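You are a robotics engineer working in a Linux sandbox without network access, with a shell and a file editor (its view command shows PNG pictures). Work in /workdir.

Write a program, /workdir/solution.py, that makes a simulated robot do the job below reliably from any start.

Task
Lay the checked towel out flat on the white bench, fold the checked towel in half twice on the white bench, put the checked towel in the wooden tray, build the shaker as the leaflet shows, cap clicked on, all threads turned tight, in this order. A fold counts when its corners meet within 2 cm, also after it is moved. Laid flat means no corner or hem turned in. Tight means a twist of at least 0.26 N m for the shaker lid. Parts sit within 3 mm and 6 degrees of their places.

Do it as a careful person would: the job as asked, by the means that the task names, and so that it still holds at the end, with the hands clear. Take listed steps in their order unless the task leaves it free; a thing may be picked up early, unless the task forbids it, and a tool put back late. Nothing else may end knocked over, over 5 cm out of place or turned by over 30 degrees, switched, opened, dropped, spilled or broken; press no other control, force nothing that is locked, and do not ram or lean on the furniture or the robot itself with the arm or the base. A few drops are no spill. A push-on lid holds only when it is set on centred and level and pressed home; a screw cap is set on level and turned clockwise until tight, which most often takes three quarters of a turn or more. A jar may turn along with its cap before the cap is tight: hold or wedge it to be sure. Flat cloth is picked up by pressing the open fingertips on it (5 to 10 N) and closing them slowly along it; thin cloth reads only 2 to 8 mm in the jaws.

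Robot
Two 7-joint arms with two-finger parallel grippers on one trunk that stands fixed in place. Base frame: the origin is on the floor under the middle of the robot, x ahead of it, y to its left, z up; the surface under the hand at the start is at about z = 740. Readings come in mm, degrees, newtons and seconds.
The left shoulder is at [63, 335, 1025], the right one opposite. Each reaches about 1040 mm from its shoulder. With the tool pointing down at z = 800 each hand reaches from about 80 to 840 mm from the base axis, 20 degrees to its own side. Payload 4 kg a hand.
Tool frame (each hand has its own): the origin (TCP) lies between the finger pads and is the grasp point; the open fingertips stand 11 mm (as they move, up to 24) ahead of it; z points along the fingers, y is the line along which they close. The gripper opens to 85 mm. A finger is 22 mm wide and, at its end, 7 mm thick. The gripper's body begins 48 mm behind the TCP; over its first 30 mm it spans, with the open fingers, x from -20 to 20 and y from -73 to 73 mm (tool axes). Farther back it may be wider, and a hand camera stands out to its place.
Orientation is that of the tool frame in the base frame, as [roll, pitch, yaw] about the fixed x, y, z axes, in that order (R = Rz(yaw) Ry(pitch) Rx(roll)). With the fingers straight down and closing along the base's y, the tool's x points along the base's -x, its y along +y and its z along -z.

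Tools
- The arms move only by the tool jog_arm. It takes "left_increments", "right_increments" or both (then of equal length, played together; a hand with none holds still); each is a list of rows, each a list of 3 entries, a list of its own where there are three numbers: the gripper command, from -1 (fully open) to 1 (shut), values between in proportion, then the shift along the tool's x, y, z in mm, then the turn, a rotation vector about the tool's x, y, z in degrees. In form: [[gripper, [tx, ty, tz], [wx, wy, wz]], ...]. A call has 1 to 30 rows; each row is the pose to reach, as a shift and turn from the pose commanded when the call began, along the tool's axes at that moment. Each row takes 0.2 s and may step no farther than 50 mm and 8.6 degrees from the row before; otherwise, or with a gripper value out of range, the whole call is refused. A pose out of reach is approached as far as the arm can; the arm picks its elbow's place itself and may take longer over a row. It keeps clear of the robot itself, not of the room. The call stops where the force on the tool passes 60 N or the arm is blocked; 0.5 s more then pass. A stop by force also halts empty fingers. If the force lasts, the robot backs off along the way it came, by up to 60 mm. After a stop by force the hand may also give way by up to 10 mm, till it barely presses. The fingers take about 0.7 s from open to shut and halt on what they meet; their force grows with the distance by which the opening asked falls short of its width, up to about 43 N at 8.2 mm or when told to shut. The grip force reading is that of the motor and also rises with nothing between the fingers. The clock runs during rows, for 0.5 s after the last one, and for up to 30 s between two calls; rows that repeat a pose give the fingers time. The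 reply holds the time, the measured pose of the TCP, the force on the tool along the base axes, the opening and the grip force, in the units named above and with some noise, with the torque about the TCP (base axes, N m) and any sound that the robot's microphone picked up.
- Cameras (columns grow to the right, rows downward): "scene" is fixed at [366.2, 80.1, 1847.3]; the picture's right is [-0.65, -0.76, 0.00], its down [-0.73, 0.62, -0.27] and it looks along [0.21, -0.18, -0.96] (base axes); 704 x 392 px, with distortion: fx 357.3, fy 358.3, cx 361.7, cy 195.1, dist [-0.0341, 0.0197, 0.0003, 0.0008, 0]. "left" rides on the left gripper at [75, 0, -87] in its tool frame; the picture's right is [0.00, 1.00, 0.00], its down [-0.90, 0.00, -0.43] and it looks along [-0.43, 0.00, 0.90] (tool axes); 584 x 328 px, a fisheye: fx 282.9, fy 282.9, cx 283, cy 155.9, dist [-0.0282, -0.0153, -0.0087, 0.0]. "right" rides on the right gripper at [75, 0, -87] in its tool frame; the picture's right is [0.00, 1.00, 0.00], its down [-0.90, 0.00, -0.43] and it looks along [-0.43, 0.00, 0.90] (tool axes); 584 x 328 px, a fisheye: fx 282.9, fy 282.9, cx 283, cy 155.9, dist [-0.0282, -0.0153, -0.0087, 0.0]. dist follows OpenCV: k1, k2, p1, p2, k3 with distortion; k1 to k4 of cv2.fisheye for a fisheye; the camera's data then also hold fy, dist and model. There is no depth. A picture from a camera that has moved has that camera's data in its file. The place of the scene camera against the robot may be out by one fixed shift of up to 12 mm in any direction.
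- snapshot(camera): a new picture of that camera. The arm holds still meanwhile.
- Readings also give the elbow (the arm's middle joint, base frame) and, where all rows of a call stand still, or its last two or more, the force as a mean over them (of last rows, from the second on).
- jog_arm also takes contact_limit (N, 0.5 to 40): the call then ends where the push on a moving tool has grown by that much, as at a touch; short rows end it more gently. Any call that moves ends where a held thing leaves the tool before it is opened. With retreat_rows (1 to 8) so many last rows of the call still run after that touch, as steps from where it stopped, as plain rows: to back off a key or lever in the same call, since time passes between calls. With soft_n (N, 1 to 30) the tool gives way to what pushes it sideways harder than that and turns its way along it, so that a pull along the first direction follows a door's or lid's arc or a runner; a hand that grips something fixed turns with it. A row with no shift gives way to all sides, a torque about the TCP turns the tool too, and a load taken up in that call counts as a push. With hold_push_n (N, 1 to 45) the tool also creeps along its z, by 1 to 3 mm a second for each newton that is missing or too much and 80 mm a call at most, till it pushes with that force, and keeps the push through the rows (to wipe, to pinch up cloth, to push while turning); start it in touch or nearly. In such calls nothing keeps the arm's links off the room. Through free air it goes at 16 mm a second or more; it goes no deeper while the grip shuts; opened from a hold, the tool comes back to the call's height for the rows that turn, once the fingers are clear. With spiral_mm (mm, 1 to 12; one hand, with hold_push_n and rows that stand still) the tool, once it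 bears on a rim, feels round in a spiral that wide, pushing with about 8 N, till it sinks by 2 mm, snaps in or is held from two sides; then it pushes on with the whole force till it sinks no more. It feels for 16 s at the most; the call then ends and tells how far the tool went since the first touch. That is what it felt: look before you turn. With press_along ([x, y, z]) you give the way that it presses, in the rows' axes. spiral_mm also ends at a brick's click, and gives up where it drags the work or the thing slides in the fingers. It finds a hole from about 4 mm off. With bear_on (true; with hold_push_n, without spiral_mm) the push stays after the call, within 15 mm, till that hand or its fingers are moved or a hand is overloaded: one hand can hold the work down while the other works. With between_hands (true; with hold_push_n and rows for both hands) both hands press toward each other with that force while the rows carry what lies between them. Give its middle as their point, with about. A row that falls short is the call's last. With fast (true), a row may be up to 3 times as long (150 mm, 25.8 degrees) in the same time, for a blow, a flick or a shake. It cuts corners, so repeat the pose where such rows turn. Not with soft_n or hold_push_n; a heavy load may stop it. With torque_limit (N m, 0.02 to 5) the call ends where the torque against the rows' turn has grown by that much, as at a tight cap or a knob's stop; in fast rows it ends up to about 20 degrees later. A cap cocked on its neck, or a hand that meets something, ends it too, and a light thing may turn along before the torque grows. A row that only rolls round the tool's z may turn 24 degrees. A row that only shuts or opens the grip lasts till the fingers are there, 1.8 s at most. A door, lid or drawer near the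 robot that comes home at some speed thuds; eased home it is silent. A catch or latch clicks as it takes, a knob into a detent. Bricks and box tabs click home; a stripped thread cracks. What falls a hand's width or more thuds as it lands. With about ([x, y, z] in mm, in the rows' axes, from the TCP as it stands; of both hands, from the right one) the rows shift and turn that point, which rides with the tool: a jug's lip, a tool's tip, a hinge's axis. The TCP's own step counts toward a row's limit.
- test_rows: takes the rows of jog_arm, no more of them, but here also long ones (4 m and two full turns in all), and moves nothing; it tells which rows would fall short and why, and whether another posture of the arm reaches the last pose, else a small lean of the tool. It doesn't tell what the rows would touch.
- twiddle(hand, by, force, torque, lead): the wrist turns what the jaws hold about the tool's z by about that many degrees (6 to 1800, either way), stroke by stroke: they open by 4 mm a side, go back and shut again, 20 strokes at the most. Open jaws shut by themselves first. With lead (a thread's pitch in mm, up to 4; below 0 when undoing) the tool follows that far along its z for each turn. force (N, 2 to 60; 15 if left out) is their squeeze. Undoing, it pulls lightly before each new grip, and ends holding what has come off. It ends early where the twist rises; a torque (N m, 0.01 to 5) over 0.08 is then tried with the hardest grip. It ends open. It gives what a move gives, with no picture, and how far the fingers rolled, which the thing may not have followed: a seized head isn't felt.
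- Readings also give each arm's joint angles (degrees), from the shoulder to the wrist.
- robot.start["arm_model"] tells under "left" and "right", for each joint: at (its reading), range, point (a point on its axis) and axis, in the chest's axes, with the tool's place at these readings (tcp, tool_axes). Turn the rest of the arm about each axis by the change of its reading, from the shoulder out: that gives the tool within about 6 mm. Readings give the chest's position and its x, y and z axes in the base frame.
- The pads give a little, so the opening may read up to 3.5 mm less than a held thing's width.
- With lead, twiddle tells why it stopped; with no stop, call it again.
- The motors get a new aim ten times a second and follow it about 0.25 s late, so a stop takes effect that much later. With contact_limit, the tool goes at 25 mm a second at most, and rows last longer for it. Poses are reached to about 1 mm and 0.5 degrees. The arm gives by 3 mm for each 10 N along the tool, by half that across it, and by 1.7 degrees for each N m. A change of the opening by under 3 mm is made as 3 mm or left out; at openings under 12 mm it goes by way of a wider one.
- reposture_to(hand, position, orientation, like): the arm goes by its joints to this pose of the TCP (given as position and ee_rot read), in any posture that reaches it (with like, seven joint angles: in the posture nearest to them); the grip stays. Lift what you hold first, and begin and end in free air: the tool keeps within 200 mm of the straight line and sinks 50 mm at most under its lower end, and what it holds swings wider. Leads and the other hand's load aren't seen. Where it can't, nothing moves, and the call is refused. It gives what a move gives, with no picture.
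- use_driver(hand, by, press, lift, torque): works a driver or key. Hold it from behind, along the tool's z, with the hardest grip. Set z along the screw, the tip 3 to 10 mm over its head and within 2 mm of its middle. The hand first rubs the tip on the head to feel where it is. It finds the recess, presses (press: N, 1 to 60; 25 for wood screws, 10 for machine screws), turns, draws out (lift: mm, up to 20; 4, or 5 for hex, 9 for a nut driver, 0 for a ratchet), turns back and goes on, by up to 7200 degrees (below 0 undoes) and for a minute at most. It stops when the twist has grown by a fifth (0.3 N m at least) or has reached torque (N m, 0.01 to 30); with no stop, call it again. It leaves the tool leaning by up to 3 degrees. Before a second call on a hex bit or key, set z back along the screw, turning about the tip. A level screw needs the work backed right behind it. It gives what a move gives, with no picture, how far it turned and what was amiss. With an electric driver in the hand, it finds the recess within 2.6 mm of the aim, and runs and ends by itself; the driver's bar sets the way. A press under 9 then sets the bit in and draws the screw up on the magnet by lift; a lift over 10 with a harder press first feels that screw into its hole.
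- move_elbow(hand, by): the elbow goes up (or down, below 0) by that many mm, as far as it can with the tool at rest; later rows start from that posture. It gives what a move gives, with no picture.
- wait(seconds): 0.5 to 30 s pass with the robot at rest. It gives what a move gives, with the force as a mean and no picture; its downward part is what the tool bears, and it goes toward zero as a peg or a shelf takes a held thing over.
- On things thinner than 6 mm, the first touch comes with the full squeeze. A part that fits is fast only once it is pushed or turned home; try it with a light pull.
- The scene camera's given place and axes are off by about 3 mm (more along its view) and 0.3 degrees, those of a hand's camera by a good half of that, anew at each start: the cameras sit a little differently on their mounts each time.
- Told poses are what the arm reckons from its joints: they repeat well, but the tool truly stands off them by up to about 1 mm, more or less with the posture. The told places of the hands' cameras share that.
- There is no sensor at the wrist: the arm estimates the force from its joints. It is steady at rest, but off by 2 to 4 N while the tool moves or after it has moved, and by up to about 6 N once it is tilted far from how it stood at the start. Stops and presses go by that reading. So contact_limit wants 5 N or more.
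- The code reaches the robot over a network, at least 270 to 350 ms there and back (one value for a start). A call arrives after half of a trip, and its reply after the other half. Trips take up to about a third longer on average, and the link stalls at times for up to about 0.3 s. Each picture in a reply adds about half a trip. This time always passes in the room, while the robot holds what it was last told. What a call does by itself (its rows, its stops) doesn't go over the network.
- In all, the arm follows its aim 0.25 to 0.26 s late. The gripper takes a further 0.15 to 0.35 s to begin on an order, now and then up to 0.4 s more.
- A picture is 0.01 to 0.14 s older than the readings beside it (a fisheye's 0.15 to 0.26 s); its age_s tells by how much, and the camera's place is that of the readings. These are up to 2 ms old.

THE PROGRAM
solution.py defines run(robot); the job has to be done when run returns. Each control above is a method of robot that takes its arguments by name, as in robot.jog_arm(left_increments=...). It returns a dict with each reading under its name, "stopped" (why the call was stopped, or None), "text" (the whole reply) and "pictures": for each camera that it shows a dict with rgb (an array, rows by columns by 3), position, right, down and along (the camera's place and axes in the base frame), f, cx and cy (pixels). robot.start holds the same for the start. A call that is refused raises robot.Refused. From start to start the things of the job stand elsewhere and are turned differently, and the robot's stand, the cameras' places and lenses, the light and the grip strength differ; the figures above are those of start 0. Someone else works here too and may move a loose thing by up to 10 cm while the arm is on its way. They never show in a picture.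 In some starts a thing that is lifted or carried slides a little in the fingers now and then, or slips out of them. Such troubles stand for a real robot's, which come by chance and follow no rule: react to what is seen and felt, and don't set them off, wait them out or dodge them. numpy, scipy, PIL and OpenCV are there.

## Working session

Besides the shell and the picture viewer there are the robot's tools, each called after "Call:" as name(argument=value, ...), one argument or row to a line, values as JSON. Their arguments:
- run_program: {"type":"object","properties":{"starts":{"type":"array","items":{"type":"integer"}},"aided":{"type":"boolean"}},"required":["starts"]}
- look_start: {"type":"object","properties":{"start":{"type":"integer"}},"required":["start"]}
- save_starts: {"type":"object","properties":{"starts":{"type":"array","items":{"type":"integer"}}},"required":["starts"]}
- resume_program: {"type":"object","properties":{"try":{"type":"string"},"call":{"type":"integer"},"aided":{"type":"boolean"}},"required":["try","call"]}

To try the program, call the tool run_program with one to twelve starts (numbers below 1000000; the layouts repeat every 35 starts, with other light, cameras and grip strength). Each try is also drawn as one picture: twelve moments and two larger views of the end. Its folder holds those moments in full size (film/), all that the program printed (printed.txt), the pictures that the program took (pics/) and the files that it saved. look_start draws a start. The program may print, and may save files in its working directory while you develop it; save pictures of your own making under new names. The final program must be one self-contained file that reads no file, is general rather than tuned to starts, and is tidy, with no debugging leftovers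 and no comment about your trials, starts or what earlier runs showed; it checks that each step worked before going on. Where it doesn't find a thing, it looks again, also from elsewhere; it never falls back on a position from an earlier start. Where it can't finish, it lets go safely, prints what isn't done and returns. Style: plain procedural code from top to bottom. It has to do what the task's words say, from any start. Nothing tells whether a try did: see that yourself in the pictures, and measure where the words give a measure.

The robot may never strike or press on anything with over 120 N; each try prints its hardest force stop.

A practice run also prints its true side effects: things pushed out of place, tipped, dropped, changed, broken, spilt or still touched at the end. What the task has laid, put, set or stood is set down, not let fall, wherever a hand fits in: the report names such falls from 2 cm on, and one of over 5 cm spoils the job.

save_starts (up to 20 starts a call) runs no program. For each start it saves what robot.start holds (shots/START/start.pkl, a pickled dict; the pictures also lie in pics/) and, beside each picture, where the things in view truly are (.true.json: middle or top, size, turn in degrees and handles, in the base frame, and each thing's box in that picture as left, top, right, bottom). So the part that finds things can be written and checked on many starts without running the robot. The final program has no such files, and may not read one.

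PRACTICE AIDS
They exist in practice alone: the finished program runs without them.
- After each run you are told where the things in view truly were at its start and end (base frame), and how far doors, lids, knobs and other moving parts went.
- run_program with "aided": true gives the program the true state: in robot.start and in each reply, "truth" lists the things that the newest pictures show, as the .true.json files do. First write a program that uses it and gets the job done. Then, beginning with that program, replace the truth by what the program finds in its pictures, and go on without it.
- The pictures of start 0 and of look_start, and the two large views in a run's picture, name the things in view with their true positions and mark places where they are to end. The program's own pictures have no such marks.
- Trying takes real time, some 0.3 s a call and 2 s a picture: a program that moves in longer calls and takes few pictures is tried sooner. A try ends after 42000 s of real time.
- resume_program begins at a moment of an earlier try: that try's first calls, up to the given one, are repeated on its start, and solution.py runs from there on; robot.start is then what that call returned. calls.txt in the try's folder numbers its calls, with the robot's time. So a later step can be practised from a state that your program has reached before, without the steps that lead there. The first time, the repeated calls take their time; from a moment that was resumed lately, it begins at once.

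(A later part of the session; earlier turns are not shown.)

```bash
cd /workdir; cat sm3.py; python3 sm3.py runs/032_* | cut -c1-200 | head -150
```

```text
import sys,re,json,numpy as np,itertools
for run in sys.argv[1:]:
    print('\n==',run[-11:],end=' ');last=None
    for l in open(run+'/log.txt'):
        m=re.match(r'\s+TW (.*) (\d+) (\[\[.*\]\]) (\S+) (\S+)',l)
        if m:
            T=np.array(json.loads(m[3]));d=lambda i,j,n=2:','.join('%d'%v for v in(T[i]-T[j])[:n])
            if last==(m[1],int(m[2])-1): continue
            last=(m[1],int(m[2]))
            if m[1]=='flat': print('flat',m[4],*['%d'%np.linalg.norm(T[i]-T[j]) for i,j in((0,1),(3,2),(0,3),(1,2))],end='; ')
            elif m[1] in('f1',): print('f1 AD',d(0,3),'BC',d(1,2),end='')
            elif m[1] in('c shut',): print('\n  ',m[1],'AD',d(0,3,3),'z',T[0][2],'AB',d(0,1),'BC',d(1,2),end='')
            elif m[1] in('f2 pull','f2 laid','f2 open','packet','t pushed','t pinched','t laid','end'): print('\n  ',m[1],'A-C',d(0,2,3),'D-C',d(3,2,3),'B-C',d(1,2),'C',T[2][:2],'max %d'%max(np.linalg.norm(a-b) for a,b in itertools.combinations(T,2)),end='')
        elif re.search('>> (scoop|overhang|outer|corners|rod end|base|variant)',l): print(' [',re.sub(r'array|\.\d*|dtype=float64','',l.strip()[3:]),']',end='')
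        elif re.search('TROUBLE|meet|Refus|Error|REFUSED',l): print('\n    !!',l.strip()[-90:],end='')
    print()

== 032_start10  [ variant 10 {'TOWEL_ONLY': True, 'ARC': 1, 'FAR': 14, 'LAND': 150} ]flat 0.94 311 313 412 428; f1 AD -2,4 BC -1,4 [ overhang 2 ]
   c shut AD -2,-1,-4 z 776 AB 5,292 BC 2,1 [ rod end moved [4 6] ] [ scoop 8 ] [ rod end moved [-4  2] ] [ scoop 2 ] [ base [ 321 -101] [ 518 -121 ] ] [ corners [ 293 -131] [ 519 -154] ]
   f2 pull A-C 0,65,68 D-C 2,64,69 B-C 2,1 C [ 294 -129] max 94 [ outer [([ 0, -1]), ([ 2, -1, -0])] ] [ corners [ 293 -132] [ 519 -154] ]
   f2 pull A-C 0,31,47 D-C 3,30,48 B-C 2,0 C [ 294 -128] max 58 [ outer [([-0, -3, -4]), ([-1,  0])] ] [ corners [ 293 -135] [ 519 -154] ]
   f2 laid A-C -2,15,36 D-C 0,13,36 B-C 2,0 C [ 296 -139] max 41
   f2 open A-C 0,0,1 D-C 2,-2,0 B-C 2,0 C [ 296 -138] max 3
   packet A-C -2,-25,-1 D-C 1,-3,1 B-C 3,0 C [ 295 -138] max 25
   packet A-C -2,-25,-1 D-C 1,-3,1 B-C 3,0 C [ 295 -138] max 25
   packet A-C -2,-25,-1 D-C 1,-3,1 B-C 3,0 C [ 295 -138] max 25
   t pushed A-C -2,-24,-1 D-C 1,-3,1 B-C 3,0 C [ 293 -138] max 24 [ overhang 0 ] [ overhang 0 ]
    !! can: row 10 (row 10: the arm would meet the robot's body; short by 4.0 mm and 0.0 degrees) [ overhang 0 ]
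    !! m can: row 7 (row 7: the arm would meet the robot's body; short by 7.0 mm and 0.0 degrees) [ overhang 0 ]
    !! can: row 11 (row 11: the arm would meet the robot's body; short by 4.0 mm and 0.0 degrees)
    !! n arm met something on its way ['dev_run', 'put_in_tray', 'grip_overhang', 'play', 'call']

== 032_start14  [ variant 14 {'TOWEL_ONLY': True, 'ARC': 1, 'FAR': 20, 'LAND': 180} ]flat 0.99 285 316 444 449; flat 0.38 302 314 166 160; flat 0.88 304 310 357 376; f1 AD 1,7 BC 0,10 [ overhang 2 ]
   c shut AD -4,-1,-3 z 775 AB 6,287 BC 8,4 [ rod end moved [8 4] ] [ scoop 1 ] [ rod end moved [-0 -6] ] [ scoop 4 ] [ base [337 -88] [ 537 -106] ] [ corners [ 310 -118] [ 538 -138] ]
   f2 pull A-C 6,62,64 D-C 10,60,66 B-C 3,-1 C [ 312 -114] max 96 [ outer [([-0, -2]), ([ 3, -1, -2])] ] [ corners [ 310 -119] [ 538 -139] ]
   f2 pull A-C 6,28,41 D-C 10,26,43 B-C 3,-1 C [ 312 -114] max 59 [ outer [([2, 1]), ([-1, -1])] ] [ corners [ 310 -117] [ 538 -140] ]
   f2 laid A-C 6,2,32 D-C 10,0,33 B-C 3,-1 C [ 312 -110] max 41
   f2 open A-C 29,25,1 D-C 39,23,18 B-C 2,0 C [ 326 -116] max 51
   packet A-C 47,-42,4 D-C 52,-52,17 B-C 2,-2 C [ 335 -109] max 75
   packet A-C 47,-42,4 D-C 52,-52,17 B-C 2,-2 C [ 335 -109] max 75
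   packet A-C 47,-42,4 D-C 52,-52,17 B-C 2,-2 C [ 335 -109] max 75
   t pushed A-C 53,-37,10 D-C 60,-46,23 B-C 9,0 C [ 256 -136] max 79 [ overhang 1 ] [ overhang 2 ]
    !! m can: row 9 (row 9: the arm would meet the robot's body; short by 6.0 mm and 0.0 degrees) [ overhang 1 ]
    !! m can: row 7 (row 7: the arm would meet the robot's body; short by 3.0 mm and 0.0 degrees) [ overhang 0 ]
    !! can: row 11 (row 11: the arm would meet the robot's body; short by 4.0 mm and 0.0 degrees)
    !! n arm met something on its way ['dev_run', 'put_in_tray', 'grip_overhang', 'play', 'call']

== 032_start17  [ variant 17 {'TOWEL_ONLY': True, 'ARC': 0, 'FAR': 20, 'LAND': 150} ]flat 1.0 309 315 455 439; f1 AD 0,6 BC -1,6f1 AD 0,6 BC -1,6 [ overhang 2 ]
   c shut AD 0,0,-2 z 775 AB 7,292 BC 2,2 [ rod end moved [8 4] ] [ scoop 1 ] [ rod end moved [-30   2] ] [ scoop 1 ] [ rod end moved [-4 -8] ] [ scoop 5 ] [ rod end moved [  2 -30] ] [ scoop 13 ]
    !!  the fingers did not catch the end of the fold ['dev_run', 'fold_along', 'take_left_side']
    !! arm can: row 8 (row 8: the arm would meet the other arm; short by 12.0 mm and 0.0 degrees)

== 032_start18  [ variant 18 {'TOWEL_ONLY': True, 'ARC': 1, 'FAR': 20, 'LAND': 150} ]flat 0.96 293 314 436 449; flat 0.58 306 210 347 139; flat 1.0 292 316 454 439; f1 AD 1,3 BC -3,6 [ overhang 2 ]
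   c shut AD 4,2,0 z 773 AB 16,290 BC -1,4 [ rod end moved [1 1] ] [ scoop 2 ] [ base [419 -37] [611 -70] ] [ corners [389 -65] [ 609 -103] ]
   f2 pull A-C 16,76,66 D-C 12,76,64 B-C -4,-2 C [390 -73] max 105 [ outer [([-6, -5]), ([2, 3, 6])] ] [ corners [389 -71] [ 609 -100] ]
   f2 pull A-C 14,37,45 D-C 10,38,42 B-C -4,-2 C [390 -73] max 63 [ outer [([ 1, -1]), ([1, 1, 3])] ] [ corners [389 -71] [609 -99] ]
   f2 laid A-C 12,16,33 D-C 9,17,31 B-C -4,-2 C [391 -76] max 42
   f2 open A-C 4,0,1 D-C 7,-5,1 B-C -4,-2 C [391 -75] max 11
   packet A-C -9,-1,-2 D-C 6,-5,2 B-C -4,-2 C [389 -74] max 16
    !! >> REFUSED swing left [ 583.  236. 1020.]
   t pushed A-C -7,0,-5 D-C 6,-5,7 B-C -3,-2 C [358 -79] max 18 [ overhang 4 ]
   t pinched A-C -12,9,11 D-C 3,-8,-2 B-C -1,-1 C [366 -73] max 26
   t laid A-C -11,6,13 D-C 5,-6,-5 B-C -1,-1 C [506 217] max 26
   packet A-C -16,9,-2 D-C 4,-4,2 B-C -1,-5 C [486 210] max 24

== /032_start2  [ variant 2 {'TOWEL_ONLY': True, 'ARC': 0, 'FAR': 26, 'LAND': 180} ]flat 0.99 301 315 448 452; flat 0.54 299 216 101 407; 
    !! !! TROUBLE the towel would not lie flat ['dev_run', 'spread_towel', 'lay_flat']

== 032_start20  [ variant 20 {'TOWEL_ONLY': True, 'ARC': 1, 'FAR': 20, 'LAND': 180} ]flat 0.97 311 315 434 438; f1 AD -1,10 BC -4,7 [ overhang 2 ]
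   c shut AD 0,2,0 z 777 AB 9,290 BC -1,5 [ rod end moved [-20 -21] ] [ scoop 0 ] [ rod end moved [  1 -18] ] [ scoop 0 ] [ rod end moved [ -1 -23] ] [ scoop 0 ] [ rod end moved [ 7 14] ] [ scoop 4 ] 
   f2 pull A-C 0,71,71 D-C 0,72,68 B-C -2,7 C [ 239 -170] max 100 [ outer [([-4, -5,  2]), ([2, 1, 3])] ] [ corners [ 237 -169] [ 465 -195] ]
   f2 pull A-C 0,34,50 D-C 0,35,47 B-C -2,7 C [ 239 -170] max 60 [ outer [([-0, -3]), ([ 2, -0,  2])] ] [ corners [ 237 -171] [ 465 -194] ]
   f2 laid A-C -7,28,39 D-C -7,30,35 B-C -3,6 C [ 245 -189] max 48
   f2 open A-C -25,1,7 D-C -11,-20,0 B-C -3,6 C [ 244 -189] max 27
   packet A-C -22,-14,7 D-C -10,-21,0 B-C -2,6 C [ 243 -188] max 29
   t pushed A-C -21,-14,-4 D-C -7,-20,-8 B-C -3,6 C [ 215 -190] max 27
    !! m can: row 5 (row 5: the arm would meet the robot's body; short by 4.0 mm and 0.0 degrees)
    !!  can: row 1 (row 1: the arm would meet the robot's body; short by 12.0 mm and 0.0 degrees) [ overhang 2 ]
    !! an: row 11 (row 11: the arm would meet the robot's body; short by 28.0 mm and 0.0 degrees)
    !! n arm met something on its way ['dev_run', 'put_in_tray', 'grip_overhang', 'play', 'call']

== 032_start21  [ variant 21 {'TOWEL_ONLY': True, 'ARC': 0, 'FAR': 20, 'LAND': 180} ]flat 1.0 300 315 454 446; f1 AD -1,5 BC 1,10 [ overhang 2 ]
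   c shut AD -5,-4,-8 z 760 AB -8,289 BC 4,5 [ rod end moved [-6  3] ] [ scoop 2 ] [ base [ 383  -147] [ 589 -161] ] [ corners [ 356 -177] [ 590 -193] ]
   f2 pull A-C -6,69,49 D-C 0,65,55 B-C 6,-4 C [ 362 -172] max 89 [ outer [([ 1, -0]), ([3, 1, 3])] ] [ corners [ 356 -177] [ 590 -191] ]
   f2 pull A-C -6,39,28 D-C -1,34,33 B-C 6,-4 C [ 362 -172] max 53 [ outer [([3, 0]), ([ 1, -2,  2])] ] [ corners [ 356 -175] [ 590 -190] ]
   f2 laid A-C -9,20,15 D-C -4,16,20 B-C 6,-4 C [ 365 -175] max 33
   f2 open A-C 29,-26,3 D-C 36,-38,-5 B-C 5,-6 C [ 373 -177] max 52
   packet A-C 84,-96,-1 D-C 102,-96,-5 B-C 5,-6 C [ 380 -175] max 140
   packet A-C 84,-96,-1 D-C 102,-96,-5 B-C 5,-6 C [ 380 -175] max 140
   packet A-C 84,-96,-1 D-C 102,-96,-5 B-C 5,-6 C [ 380 -175] max 140
   t pushed A-C 88,-96,5 D-C 105,-94,3 B-C 5,-4 C [ 304 -181] max 140 [ overhang 3 ]
   t pinched A-C 73,-97,-27 D-C 90,-96,-30 B-C 7,-5 C [ 315 -179] max 134
   t laid A-C 231,51,-16 D-C 127,36,-30 B-C 4,-6 C [479  91] max 237
   packet A-C 257,49,10 D-C 152,34,-4 B-C 12,-1 C [453  93] max 261
   packet A-C 257,49,10 D-C 152,34,-4 B-C 12,-1 C [453  93] max 261
   packet A-C 257,49,10 D-C 152,34,-4 B-C 12,-1 C [453  93] max 261

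== 032_start23  [ variant 23 {'TOWEL_ONLY': True, 'ARC': 1, 'FAR': 26, 'LAND': 210} ]flat 0.99 291 313 456 445; f1 AD -2,6 BC 48,53 [ overhang 2 ]
   c shut AD -4,1,0 z 778 AB -43,242 BC 52,48 [ rod end moved [6 2] ] [ scoop 4 ] [ base [ 386 -189 ] [ 536 -207] ] [ corners [ 358 -219] [ 536 -239] ]
   f2 pull A-C 11,64,74 D-C 15,64,73 B-C 56,42 C [ 362 -217] max 98 [ outer [([2, 1]), ([6, 0])] ] [ corners [ 358 -217] [ 536 -236] ]
   f2 pull A-C 10,33,51 D-C 14,33,50 B-C 56,43 C [ 362 -217] max 70 [ outer [([3, 4]), ([0])] ] [ corners [ 358 -214] [ 536 -236] ]
   f2 laid A-C 7,25,42 D-C 12,24,42 B-C 54,45 C [ 363 -225] max 70
   f2 open A-C 24,-13,0 D-C 40,-20,0 B-C 52,46 C [ 388 -234] max 69
   packet A-C 90,-56,0 D-C 110,-56,0 B-C 52,46 C [ 400 -274] max 123
   packet A-C 90,-56,0 D-C 110,-56,0 B-C 52,46 C [ 400 -274] max 123
   packet A-C 90,-56,0 D-C 110,-56,0 B-C 52,46 C [ 400 -274] max 123
   t pushed A-C 100,-36,0 D-C 120,-32,0 B-C 43,56 C [ 370 -307] max 124 [ overhang 0 ] [ overhang 0 ] [ overhang 0 ] [ overhang 0 ]
    !! !! TROUBLE the fingers did not catch all the layers ['dev_run', 'put_in_tray']

== 032_start25  [ variant 25 {'TOWEL_ONLY': True, 'ARC': 0, 'FAR': 14, 'LAND': 210} ]flat 1.0 308 315 453 453; f1 AD 0,6 BC 0,6 [ overhang 2 ]
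   c shut AD -2,-2,-8 z 774 AB 8,292 BC 6,-1 [ rod end moved [-1  2] ] [ scoop 2 ] [ base [ 439 -134] [ 637 -165] ] [ corners [ 410 -163] [ 636 -197] ]
   f2 pull A-C 11,74,67 D-C 13,71,72 B-C 5,-4 C [ 412 -168] max 104 [ outer [([-1,  0]), ([-0, -1,  2])] ] [ corners [ 410 -163] [ 636 -198] ]
   f2 pull A-C 11,40,48 D-C 14,36,52 B-C 6,-5 C [ 411 -167] max 67 [ outer [([-1, -2, -1]), ([-3,  1])] ] [ corners [ 410 -164] [ 636 -199] ]
   f2 laid A-C 10,15,34 D-C 13,11,38 B-C 5,-6 C [ 411 -165] max 45
   f2 open A-C 5,-5,10 D-C 2,-14,1 B-C 5,-6 C [ 411 -164] max 14
   packet A-C -7,-2,9 D-C 2,-14,0 B-C 5,-5 C [ 411 -164] max 17
   t pushed A-C -10,-2,7 D-C 1,-14,4 B-C 4,-5 C [ 355 -168] max 16 [ overhang 4 ]
   t pinched A-C -9,-1,13 D-C -1,-16,3 B-C 5,-6 C [ 363 -162] max 24
   t laid A-C -6,-1,14 D-C -1,-15,1 B-C 3,-5 C [594 123] max 24
   packet A-C -12,5,4 D-C -1,-13,0 B-C 5,-11 C [569 121] max 23
    !! ValueError: cannot convert float NaN to integer

== 032_start27  [ variant 27 {'TOWEL_ONLY': True, 'ARC': 0, 'FAR': 20, 'LAND': 180} ]flat 1.0 308 315 457 452; f1 AD -1,7 BC 0,6 [ overhang 2 ]
   c shut AD 1,1,-2 z 777 AB 14,293 BC 3,1 [ rod end moved [5 1] ] [ scoop 2 ] [ base [424 -42] [623 -75] ] [ corners [395 -70] [ 622 -108] ]
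   f2 pull A-C 16,79,71 D-C 16,79,71 B-C 3,1 C [397 -84] max 107 [ outer [([-9, -5]), ([5])] ] [ corners [395 -77] [ 622 -103] ]
   f2 pull A-C 14,38,51 D-C 14,38,50 B-C 3,1 C [397 -82] max 65 [ outer [([-2, -1]), ([2])] ] [ corners [395 -78] [ 622 -101] ]
   f2 laid A-C 14,14,39 D-C 13,13,38 B-C 3,0 C [398 -83] max 44
   f2 open A-C 45,-44,-2 D-C 49,-46,-2 B-C 3,0 C [412 -86] max 67
   packet A-C 129,-88,-1 D-C 135,-90,-2 B-C 3,1 C [421 -84] max 162
   packet A-C 129,-88,-1 D-C 135,-90,-2 B-C 3,1 C [421 -84] max 162
   packet A-C 129,-88,-1 D-C 135,-90,-2 B-C 3,1 C [421 -84] max 162
   t pushed A-C 136,-75,-1 D-C 142,-77,-2 B-C 3,1 C [ 368 -106] max 161 [ overhang 1 ] [ overhang 2 ] [ overhang 2 ] [ overhang 0 ]
    !! !! TROUBLE the fingers did not catch all the layers ['dev_run', 'put_in_tray']

== 032_start30  [ variant 30 {'TOWEL_ONLY': True, 'ARC': 1, 'FAR': 26, 'LAND': 210} ]flat 0.99 312 314 448 448; f1 AD 1,8 BC -1,5 [ overhang 2 ]
   c shut AD 1,1,-1 z 771 AB 6,290 BC 1,5 [ rod end moved [2 2] ] [ scoop 3 ] [ base [263 -88] [ 459 -127] ] [ corners [ 232 -115] [ 456 -159] ]
   f2 pull A-C -1,78,61 D-C -1,78,59 B-C 1,4 C [ 232 -124] max 99 [ outer [([-7, -5]), ([-0,  0,  4])] ] [ corners [ 232 -121] [ 456 -159] ]
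   f2 pull A-C -1,41,40 D-C -1,41,38 B-C 1,4 C [ 232 -124] max 57 [ outer [([-0, -0]), ([2, 1, 3])] ] [ corners [ 232 -121] [ 456 -157] ]
   f2 laid A-C -5,26,31 D-C -5,26,29 B-C 1,4 C [ 236 -133] max 40
   f2 open A-C -7,15,8 D-C -9,11,1 B-C 0,4 C [ 236 -132] max 18
   packet A-C -8,15,8 D-C -9,11,1 B-C 1,4 C [ 236 -132] max 18
   t pushed A-C -8,16,8 D-C -8,11,2 B-C 1,4 C [ 215 -134] max 19
    !! m can: row 5 (row 5: the arm would meet the robot's body; short by 5.0 mm and 0.0 degrees)
    !!  can: row 1 (row 1: the arm would meet the robot's body; short by 12.0 mm and 0.0 degrees) [ overhang 4 ]
   t pinched A-C -13,14,24 D-C -10,9,15 B-C -2,5 C [ 228 -131] max 31
   t laid A-C 4,7,27 D-C 0,5,19 B-C -4,4 C [326 168] max 31
   packet A-C -17,20,4 D-C -13,12,-1 B-C 0,4 C [310 169] max 26

== /032_start9  [ variant 9 {'TOWEL_ONLY': True, 'ARC': 1, 'FAR': 20, 'LAND': 180} ]flat 0.95 299 315 437 429; f1 AD -1,6 BC -2,11 [ overhang 2 ]
   c shut AD 1,-3,-6 z 773 AB 10,290 BC 4,1 [ rod end moved [3 2] ] [ scoop 3 ] [ base [ 325 -194] [ 522 -225] ] [ corners [ 296 -222] [ 520 -257] ]
   f2 pull A-C 13,79,61 D-C 13,75,65 B-C 4,-1 C [ 299 -232] max 102 [ outer [([-7, -4]), ([2, 3])] ] [ corners [ 296 -228] [ 520 -255] ]
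   f2 pull A-C 13,41,39 D-C 12,37,43 B-C 4,-1 C [ 299 -232] max 60 [ outer [([-2, -1]), ([2, 5])] ] [ corners [ 296 -229] [ 520 -252] ]
   f2 laid A-C 6,41,33 D-C 5,38,37 B-C 4,0 C [ 304 -255] max 54
   f2 open A-C 2,-7,1 D-C 5,-16,-1 B-C 3,0 C [ 302 -253] max 16
   packet A-C 3,-10,4 D-C 7,-19,3 B-C 4,0 C [ 302 -254] max 20
   t pushed A-C 2,-11,3 D-C 5,-19,2 B-C 3,-1 C [ 267 -247] max 19 [ overhang 4 ]
   t pinched A-C 1,-12,2 D-C 0,-20,-2 B-C 5,-2 C [ 272 -244] max 20
   t laid A-C 1,-12,0 D-C -2,-19,-3 B-C 2,0 C [386  89] max 20
   packet A-C 0,-10,3 D-C 1,-18,-1 B-C 7,-2 C [365  91] max 18
```

```bash
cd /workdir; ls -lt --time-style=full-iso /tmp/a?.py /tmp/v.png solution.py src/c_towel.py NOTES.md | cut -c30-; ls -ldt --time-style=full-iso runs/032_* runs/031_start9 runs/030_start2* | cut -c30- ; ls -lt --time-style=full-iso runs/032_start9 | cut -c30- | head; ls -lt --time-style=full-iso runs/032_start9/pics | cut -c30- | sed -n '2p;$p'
```

```text
273 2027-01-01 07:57:05.098595226 +0000 /tmp/v.png
365 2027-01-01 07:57:02.887258062 +0000 /tmp/a6.py
945 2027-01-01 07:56:25.346593549 +0000 /tmp/a5.py
955 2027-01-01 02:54:05.149828426 +0000 NOTES.md
061 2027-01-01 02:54:05.144741027 +0000 solution.py
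988 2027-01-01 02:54:05.109828424 +0000 src/c_towel.py
592 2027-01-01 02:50:23.141349848 +0000 /tmp/a4.py
444 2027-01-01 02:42:52.037647934 +0000 /tmp/a3.py
626 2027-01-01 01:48:07.397661495 +0000 /tmp/a2.py
861 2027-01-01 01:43:11.173649000 +0000 /tmp/a1.py
 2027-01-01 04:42:28.554102729 +0000 runs/032_start2
 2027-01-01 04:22:40.530052620 +0000 runs/032_start14
 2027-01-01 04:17:51.622040434 +0000 runs/032_start18
 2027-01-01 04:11:53.090025312 +0000 runs/032_start27
 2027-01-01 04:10:31.870021886 +0000 runs/032_start23
 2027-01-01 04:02:59.998002827 +0000 runs/032_start10
 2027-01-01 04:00:44.065997094 +0000 runs/032_start20
 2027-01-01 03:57:22.641988598 +0000 runs/032_start30
 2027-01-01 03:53:17.013978238 +0000 runs/032_start21
 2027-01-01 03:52:05.029975202 +0000 runs/032_start25
 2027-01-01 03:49:35.773968906 +0000 runs/032_start9
 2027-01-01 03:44:45.757956674 +0000 runs/032_start17
 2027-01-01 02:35:30.485781411 +0000 runs/031_start9
 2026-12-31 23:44:55.273349707 +0000 runs/030_start22
 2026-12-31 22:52:18.233216549 +0000 runs/030_start29

096 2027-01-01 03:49:35.753968905 +0000 film
975 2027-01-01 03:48:58.597967338 +0000 log.txt
096 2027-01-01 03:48:58.558241158 +0000 pics
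  0 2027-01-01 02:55:41.418964658 +0000 printed.txt
061 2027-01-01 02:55:40.852238682 +0000 solution.py
432 1970-01-01 00:00:00.000000000 +0000 calls.txt
193 1970-01-01 00:00:00.000000000 +0000 film.png
70 1970-01-01 00:00:00.000000000 +0000 000_left.json
41 1970-01-01 00:00:00.000000000 +0000 156_left.png
```

```bash
cd /; find /workdir /tmp -newermt "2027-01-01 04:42:00" ! -newermt "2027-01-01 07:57:00" -printf '%TH:%TM %p\n' 2>/dev/null | sort | awk 'NR<=12 || NR%10==0' | head -40; echo; find /workdir /tmp -newermt "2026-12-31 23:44:50" ! -newermt "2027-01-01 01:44:00" -printf '%TH:%TM %p\n' 2>/dev/null | sort | grep -v runs/030_start22/ | awk 'NR<=6 || NR%10==0'| head -20; ls /workdir/runs/032_start9; head -c 600 /workdir/runs/032_start9/calls.txt
```

```text
04:42 /workdir/runs/032_start2
04:42 /workdir/runs/032_start2/film
07:56 /tmp/a5.py

01:29 /workdir/lg2.sh
01:29 /workdir/sm3.py
01:33 /workdir/shl.sh
01:43 /tmp/a1.py
01:43 /workdir/ov2.py
23:44 /workdir/runs/030_start22
calls.txt
film
film.png
log.txt
pics
printed.txt
solution.py
1 1.9 s move_elbow
2 5.3 s reposture_to
3 5.7 s snapshot
4 12.8 s reposture_to
5 14.8 s jog_arm
6 15.1 s snapshot
7 15.6 s snapshot
8 19.7 s jog_arm
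9 26.0 s reposture_to
10 27.0 s jog_arm
11 27.3 s snapshot
12 29.5 s reposture_to
13 30.6 s jog_arm
14 30.9 s snapshot
15 34.3 s jog_arm
16 40.2 s reposture_to
17 41.4 s jog_arm
18 41.7 s snapshot
19 42.2 s snapshot
20 44.4 s jog_arm
21 46.2 s jog_arm
22 50.8 s jog_arm
23 53.6 s jog_arm
24 56.9 s jog_arm
25 59.1 s jog_arm
26 62.8 s jog_arm
27 65.8 s jog_arm
28 68.1 s jog_arm
29 68.4 s snapshot
30 68.9 s snapshot
31 71.9 s jog_arm
32 73.7 s jog_arm
```

```bash
cd /workdir; python3 sm3.py runs/031_* | cut -c1-170 | grep -v "f2 pull\|t pushed\|t laid" | sed 's/\[ variant[^]]*\]//; s/\[ rod end moved/[rod/g' | awk '!seen[$0]++'
```

```text
== /031_start0  flat 1.0 310 315 432 429; f1 AD -3,8 BC -2,5 [ overhang 2 ]
   c shut AD -3,0,-3 z 763 AB -5,299 BC -1,5 [rod [ 2 -1] ] [ scoop 2 ] [ base [ 385 -109] [ 585 -120] ] [ corners [ 359 -140] [ 587 -152] ]
   f2 laid A-C 12,11,26 D-C 15,10,26 B-C -1,3 C [ 359 -140] max 32
   f2 open A-C 6,8,3 D-C 10,0,2 B-C 0,3 C [ 358 -139] max 10
   packet A-C 6,8,4 D-C 10,0,2 B-C 0,3 C [ 358 -139] max 10
   t pinched A-C 11,8,12 D-C 9,-1,0 B-C 0,4 C [ 311 -164] max 18
   packet A-C -1,9,4 D-C 8,4,2 B-C -3,2 C [488 118] max 11
== /031_start1  flat 0.99 306 315 452 436; f1 AD 0,8 BC 0,9 [ overhang 2 ]
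   c shut AD 1,0,-2 z 781 AB 14,290 BC 4,4 [rod [3 5] ] [ scoop 2 ] [ base [419 -89] [ 619 -123] ] [ corners [ 389 -117] [ 617 -156] ]
   f2 laid A-C 28,-4,40 D-C 27,-4,38 B-C 4,2 C [ 389 -123] max 48
   f2 open A-C 10,-12,2 D-C 14,-18,1 B-C 5,2 C [ 388 -123] max 22
   packet A-C 9,-11,2 D-C 14,-18,1 B-C 5,2 C [ 388 -123] max 22
   t pinched A-C 6,-14,2 D-C 7,-20,-6 B-C 4,2 C [ 367 -123] max 22
   packet A-C 7,-13,2 D-C 11,-18,2 B-C 2,0 C [484 182] max 21
== 031_start11  flat 1.0 312 314 455 458; f1 AD -3,10 BC -3,5 [ overhang 2 ]
   c shut AD -3,1,0 z 771 AB 0,296 BC 1,-1 [rod [-0  0] ] [ scoop 2 ] [ base [ 322  -194] [ 523 -220] ] [ corners [ 294 -223] [ 522 -252] ]
   f2 laid A-C 8,17,30 D-C 11,17,27 B-C 0,-3 C [ 297 -237] max 41
   f2 open A-C 12,-3,3 D-C 10,-6,1 B-C 0,-2 C [ 297 -236] max 13
   packet A-C 12,-3,3 D-C 10,-6,1 B-C 0,-2 C [ 297 -236] max 13
   t pinched A-C 27,-4,20 D-C 9,-8,1 B-C 0,-1 C [ 255 -250] max 37
   packet A-C 6,-1,6 D-C 10,-5,5 B-C 7,42 C [486  19] max 47
== 031_start12  flat 0.95 307 315 422 403; f1 AD 0,6 BC -2,6 [ overhang 3 ]
   c shut AD -5,-4,-11 z 761 AB -4,289 BC 0,4 [rod [4 2] ] [ scoop 2 ] [ base [379 -99] [ 583  -121] ] [ corners [ 351 -128] [ 583 -153] ]
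   f2 laid A-C 9,14,21 D-C 12,7,30 B-C 1,3 C [ 354 -138] max 34
   f2 open A-C 14,0,4 D-C 22,-15,-1 B-C 1,3 C [ 357 -139] max 27
   packet A-C 14,0,4 D-C 22,-15,-1 B-C 1,3 C [ 357 -139] max 27
   t pinched A-C 19,-5,6 D-C 20,-15,-9 B-C 4,1 C [ 301 -152] max 26
   packet A-C 13,2,10 D-C 23,-10,0 B-C 1,1 C [484 131] max 25
== 031_start16  flat 1.0 306 315 453 451; f1 AD -1,7 BC 0,9 [ overhang 2 ]
   c shut AD 0,-1,-3 z 772 AB 7,291 BC 2,3 [rod [8 5] ] [ scoop 2 ] [ base [ 370 -143 ] [ 570 -174] ] [ corners [ 341 -171] [ 568 -206] ]
   f2 laid A-C 22,5,33 D-C 22,3,34 B-C 2,1 C [ 342 -174] max 41
   f2 open A-C 12,-5,4 D-C 15,-13,1 B-C 2,1 C [ 342 -174] max 19
   packet A-C 12,-5,4 D-C 15,-13,1 B-C 2,1 C [ 342 -174] max 19
   t pinched A-C 11,-4,5 D-C 12,-12,-2 B-C 0,1 C [ 307 -197] max 17
   packet A-C 11,0,4 D-C 15,-9,3 B-C 1,-1 C [439  72] max 17
== 031_start17  flat 1.0 310 315 455 458; f1 AD -1,6 BC 0,5f1 AD -1,6 BC 0,5 [ over
   c shut AD -2,0,-3 z 776 AB 10,293 BC 1,1 [rod [9 6] ] [ scoop 1 ] [ base [ 266   -194] [ 468 -215] ] [ corners [ 238 -224] [ 468 -247] ]
   f2 laid A-C 14,-1,43 D-C 15,-2,43 B-C 1,0 C [ 241 -228] max 47
   f2 open A-C 19,-24,1 D-C 15,-28,-2 B-C 1,0 C [ 240 -227] max 31
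    !! arm can: row 1 (row 1: the arm would meet the other arm; short by 24.0 mm and 0.0 degrees)
    !! arm can: row 3 (row 3: the arm would meet the other arm; short by 36.0 mm and 0.0 degrees)
   packet A-C 8,-26,1 D-C 10,-30,-2 B-C 0,0 C [ 237 -223] max 31
    !! >> REFUSED swing left [ 212. -215.  870.]
    !! rm can: row 10 (row 10: the arm would meet the other arm; short by 8.0 mm and 1.0 degrees)
    !!  arm can: row 1 (row 1: the arm would meet the other arm; short by 4.0 mm and 0.0 degrees)
    !!  arm can: row 1 (row 1: the arm would meet the other arm; short by 5.0 mm and 0.0 degrees)
    !! arm can: row 1 (row 1: the arm would meet the other arm; short by 17.0 mm and 0.0 degrees)
    !!  arm can: row 3 (row 3: the arm would meet the other arm; short by 4.0 mm and 0.0 degrees) [ overhang 12 ]
   t pinched A-C -6,-24,7 D-C -8,-21,-13 B-C -25,-4 C [ 240 -226] max 30
   packet A-C -28,118,1 D-C 14,-12,19 B-C 182,154 C [406 -78] max 238
== 031_start22  flat 1.0 309 316 451 433; f1 AD 3,4 BC 0,4 [ overhang 2 ]
   c shut AD -5,-5,-12 z 767 AB 5,292 BC 4,-4 [rod [ 7 -1] ] [ scoop 2 ] [ base [ 369  -118] [ 573 -145] ] [ corners [ 341 -147] [ 572 -177] ]
   f2 laid A-C 13,28,30 D-C 17,21,38 B-C 3,-4 C [ 348 -171] max 48
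   f2 open A-C 14,9,6 D-C 19,-4,2 B-C 3,-4 C [ 348 -169] max 19
   packet A-C 14,9,6 D-C 19,-4,2 B-C 3,-4 C [ 348 -169] max 19
   t pinched A-C 11,8,-2 D-C 11,-4,-11 B-C -4,-2 C [ 311 -182] max 22
   packet A-C 12,10,8 D-C 19,-1,3 B-C 9,-4 C [458  89] max 19
== 031_start24  ], 'lid': [[2, 0], [-2, 0], [0, 2], [0, -2], [-2, 2], [3, -2]]} ]
    !! !! TROUBLE skipped ['dev_run']
== /031_start3  , [2, 0], [-2, 0], [0, 2], [0, -2], [-2, 2], [3, -2]]} ]
== 031_start30  flat 0.97 310 307 416 434; f1 AD -2,9 BC -1,3
    !!  the fingers beside the bench ['dev_run', 'fold_along', 'take_left_side', 'grip_overhang']
== /031_start8  , [2, 0], [-2, 0]]} ]
== /031_start9  flat 0.96 305 312 425 423; f1 AD 0,7 BC -2,10 [ overhang 2 ]
   c shut AD -4,-4,-10 z 768 AB -5,286 BC 1,5 [rod [1 1] ] [ scoop 2 ] [ base [ 328  -206] [ 524 -231] ] [ corners [ 299 -235] [ 523 -263] ]
   f2 laid A-C 11,12,26 D-C 15,8,34 B-C 3,3 C [ 300 -242] max 38
   f2 open A-C 7,1,8 D-C 7,-14,1 B-C 3,3 C [ 299 -238] max 17
   packet A-C 6,1,6 D-C 7,-14,1 B-C 3,3 C [ 299 -238] max 17
    !! arm can: row 1 (row 1: the arm would meet the other arm; short by 42.0 mm and 0.0 degrees)
    !! arm can: row 1 (row 1: the arm would meet the other arm; short by 29.0 mm and 0.0 degrees)
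    !!  arm can: row 5 (row 5: the arm would meet the other arm; short by 9.0 mm and 0.0 degrees) [ overhang 1 ]
   t pinched A-C 31,-7,11 D-C 8,-13,0 B-C 2,4 C [ 256 -249] max 33
    !! m can: row 11 (row 11: the arm would meet the other arm; short by 18.0 mm and 2.0 degrees)
   packet A-C -104,136,24 D-C -10,18,0 B-C -47,107 C [485 -53] max 172
```

```bash
cd /workdir; cat /tmp/a4.py; echo; cat /tmp/a3.py; echo; cat /tmp/a5.py; echo; grep -h ">> scoop\|>> overhang" runs/03[012]_*/log.txt | awk '{print $2,$3}' | sort | awk '{a[$1]=a[$1]" "$2} END{for(k in a) print k,a[k]}'; for r in runs/032_start{27,21,14,23,10,18,25,30,9,20}; do echo $r $(grep ">> scoop" $r/log.txt | awk '{print $3}'); done
```

```text
import sys;sys.path.insert(0,'/workdir')
from ov2 import *
n=int(sys.argv[1]);tags=sys.argv[2].split(',');ims=[]
for r in runs(n):
    if st(r) not in map(int,sys.argv[3].split(',')): continue
    S=shots(r)
    for t in tags:
        k=[d for d in S if d['tag']==t.split(':')[0] and (':' not in t or d['cam']==t.split(':')[1])]
        if not k: ims.append(np.zeros((200,300,3),np.uint8));continue
        im=cv2.imread(k[-1]['f']);im=cv2.resize(im,None,fx=.75,fy=.75,interpolation=cv2.INTER_AREA);cv2.putText(im,f'{st(r)} {t}',(2,14),0,.5,(255,0,255),1);ims.append(im)
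sheet(ims,len(tags))

import sys;sys.path.insert(0,'/workdir')
from ov2 import *
n=int(sys.argv[1]);ims=[];ims2=[]
for r in runs(n):
    S=[d for d in shots(r) if d['tag']=='packet']
    if not S: continue
    for k,L,z in((0,ims,749),(-1,ims2,752)):
        d=S[k];c=d['T'][:,:2].mean(0)+[105,65]
        L.append(ortho([d],c,165,z,1.0,label=str(st(r))))
o=[]
for i in range(0,len(ims),4): o+=(ims[i:i+4]+[ims[0]*0]*4)[:4]+(ims2[i:i+4]+[ims[0]*0]*4)[:4]
sheet(o,4)

import sys;sys.path.insert(0,'/workdir')
from ov2 import *
import re,json
ims=[]
for n in map(int,sys.argv[1:]):
  for r in runs(n):
    L=open(r+'/log.txt').read().split('\n');S={d['n']:d for d in shots(r)}
    for i,l in enumerate(L):
        if '>> rod end moved' in l:
            k=int([x for x in L[:i] if re.match(r'\d+ snap',x)][-1].split()[0])
            M=[x for x in L[i:i+30] if re.match(r'\d+ t',x)];g=[x for x in L[i:i+30] if '>> scoop' in x][0].split()[-1]
            P=[np.array(json.loads(re.search(r' r (\[.*?\])',x)[1])) for x in M[:3]];G=float(re.search(r'gap (\S+)',M[1])[1])
            c=P[1][:2]+[0,1];im=ortho([S[k]],c,55,744,.55,label=f'{n}/{st(r)} g{g} z{P[2][2]}')
            nn=im.shape[0];px=lambda q:(int(round(nn-1-(q[1]-c[1]+55)/.55)),int(round(nn-1-(q[0]-c[0]+55)/.55)))
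            for s in(1,-1): cv2.rectangle(im,px(c+[11,s*G/2]),px(c+[-11,s*(G/2+7)]),(0,0,255),1)
            ims.append(im)
sheet(ims,8)

overhang  0.0 0.0 0.0 0.0 0.0 0.0 0.0 0.0 0.0 0.0 1.6 1.6 1.6 1.9 10.1 12.9 2.0 2.1 2.3 2.3 2.3 2.4 2.4 2.4 2.4 2.4 2.4 2.4 2.4 2.4 2.4 2.5 2.5 2.6 2.6 2.7 2.7 2.8 2.9 2.9 2.9 3.0 3.6 4.3 4.3 4.4 4.4 4.4 4.5 4.7 4.8 4.8 4.9 4.9
scoop  0.0 0.0 0.0 0.0 0.0 0.0 0.0 1.5 1.5 1.5 1.6 13.5 2.0 2.0 2.0 2.1 2.3 2.3 2.4 2.4 2.4 2.5 2.6 2.8 2.8 2.9 3.1 3.2 4.1 4.4 4.8 5.1 8.1
runs/032_start27 2.6
runs/032_start21 2.4
runs/032_start14 1.6 4.4
runs/032_start23 4.1
runs/032_start10 8.1 2.9
runs/032_start18 2.5
runs/032_start25 2.8
runs/032_start30 3.2
runs/032_start9 3.1
runs/032_start20 0.0 0.0 0.0 4.8
```

```bash
cd /workdir; diff <(sed -n '/^def fold_along/,/^def look_at_packet/p;/^def slide_off/,/^def smooth/p' /tmp/src031/c_towel.py) <(sed -n '/^def fold_along/,/^def look_at_packet/p;/^def slide_off/,/^def smooth/p' src/c_towel.py); for r in runs/032_start{27,21,14,23,10,18,25,30,9,20} runs/031_start{0,1,11,12,16}; do echo $r; grep -B3 -A8 "snap left.*f2 laid" $r/log.txt | grep "^[0-9]* t .* r \[" | sed 's/ q .*//' | cut -d' ' -f5- | tr '\n' '|'; echo; done
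```

```text
16,17c16,17
<     def flap(x, y, z, far_y, left_roll, right_roll, count):
<         far = np.array([x + math.sqrt(span ** 2 - (far_y - y) ** 2), far_y, TOP + z + 3])
---
>     def flap(x, y, z, far_y, far_z, left_roll, right_roll, count):
>         far = np.array([x + math.sqrt(span ** 2 - (far_y - y) ** 2 - (far_z - z) ** 2), far_y, TOP + far_z])
21,23c21,23
<     flap(x, y, 45, (y + tip("right")[1]) / 2, -20, -10, 6)
<     flap(x, rest + 255, 76, rest + 252, -10, -5, 8)
<     flap(x, rest + 182, HIGH, rest + 179, 0, 0, 6)
---
>     flap(x, y, 45, (y + tip("right")[1]) / 2, 48, -20, -10, 6)
>     flap(x, rest + 255, 76, rest + 252, 79, -10, -5, 8)
>     flap(x, rest + 182, HIGH, rest + 179, 145, 0, 0, 6)
35c35
<     def approach(short, z, roll, count):
---
>     def approach(short, z, far_z, roll, count):
37,40c37,41
<         x, y = near + 13 * along + (26 - OVER) * left_of(along)
<         flap(x, y + short, z, (far + (24 - OVER) * left_of(along))[1] + short, roll, roll * 8 / 7, count)
<     approach(140, HIGH - 4, 0, 2)
<     for short, z, roll, count in ((PULLS[0], 42, 26, 9), (PULLS[1], 22, 31, 4)):
---
>         x, y = near + ASIDE * left_of(along)
>         flap(x, y + short, z, (far + FAR * left_of(along))[1] + short, z + 3 + ARC * (far_z - z - 3), roll, roll * 8 / 7, count)
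>     approach(132, HIGH - 6, 142, 0, 2)
>     approach(92, 84, 126, 13, 4)
>     for short, z, far_z, roll, count in ((52, 42, 104, 26, 5), (22, 22, 70, 31, 4)):
42c43
<         approach(short, z, roll, count)
---
>         approach(short, z, far_z, roll, count)
47c48,49
<     approach(0, 12, 35, 5)
---
>     approach(7, 15, 42, 34, 3)
>     approach(0, 12, 15, 35, 3)
runs/032_start27
[604.0, -87.4, 785.6] [-141, 0, 0] F [-1.7, 3.6, -0.7] gap 2.6 27.5|[604.1, -96.4, 773.6] [-140, 0, 0] F [-0.4, -0.3, 1.0] gap 2.6 27.6|
runs/032_start21
[553.4, -177.8, 797.6] [-141, 0, 0] F [-6.0, 3.2, -0.7] gap 2.4 29.8|[555.0, -185.4, 774.2] [-140, 0, 0] F [-5.8, 1.9, 1.0] gap 2.4 30.0|
runs/032_start14
[520.6, -128.8, 800.9] [-141, 0, 0] F [-1.5, -1.0, -0.6] gap 4.0 42.3|[521.9, -135.5, 773.0] [-140, 0, 0] F [-1.0, -1.5, 0.3] gap 4.0 41.7|
runs/032_start23
[567.8, -217.7, 805.0] [-141, 0, 0] F [-6.5, 1.0, -1.6] gap 3.1 21.7|[569.8, -224.9, 774.9] [-140, 0, 0] F [-7.1, 1.5, 1.4] gap 3.1 21.9|
runs/032_start10
[497.3, -148.9, 800.9] [-141, 0, 0] F [-4.2, -0.8, -1.0] gap 2.0 32.8|[500.4, -155.8, 773.6] [-140, 0, 0] F [-3.5, -0.9, -1.2] gap 2.0 32.6|
runs/032_start18
[595.6, -87.2, 800.4] [-141, 0, 0] F [-3.4, 1.0, 0.3] gap 2.2 33.0|[597.2, -94.3, 773.6] [-140, 0, 0] F [-2.4, 1.3, 1.0] gap 2.2 32.6|
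runs/032_start25
[616.2, -192.8, 794.0] [-141, 0, 0] F [-0.5, -2.5, -0.7] gap 2.0 41.0|[617.7, -200.6, 772.9] [-140, 0, 0] F [-1.2, -3.1, 0.8] gap 2.0 41.3|
runs/032_start30
[441.1, -138.8, 801.3] [-141, 0, 0] F [-0.1, -1.3, -1.2] gap 2.2 16.6|[442.7, -147.2, 773.4] [-140, 0, 0] F [0.0, -1.6, -0.9] gap 2.2 16.7|
runs/032_start9
[503.3, -240.3, 800.1] [-141, 0, 0] F [-4.7, 0.8, 0.4] gap 3.1 41.8|[505.4, -247.2, 774.1] [-140, 0, 0] F [-5.5, 0.1, 2.6] gap 3.1 41.4|
runs/032_start20
[438.3, -181.6, 804.4] [-141, 0, 0] F [0.7, 1.3, -1.5] gap 4.3 19.7|[438.7, -189.2, 772.9] [-140, 0, 0] F [2.0, 1.4, -1.1] gap 4.3 20.0|
runs/031_start0
[579.0, -169.3, 772.7] [-140, 0, 0] F [-6.8, 0.5, 3.1] gap 2.3 27.2|
runs/031_start1
[614.1, -154.5, 773.6] [-140, 0, 0] F [-5.0, -1.7, 1.6] gap 2.4 39.9|
runs/031_start11
[512.8, -263.6, 773.8] [-140, 0, 0] F [-1.5, -0.2, 1.9] gap 2.0 39.6|
runs/031_start12
[573.1, -168.4, 773.1] [-140, 0, 0] F [-8.0, 5.3, 2.2] gap 2.7 38.2|
runs/031_start16
[565.4, -212.9, 772.8] [-140, 0, 0] F [-1.8, 1.5, -0.9] gap 1.9 39.4|
```

```bash
cd /workdir; python3 /tmp/a4.py 32 "f2 pull:right,f2 laid,f2 open,packet" 27,21,18,25,10
```

```text
(no output)
```

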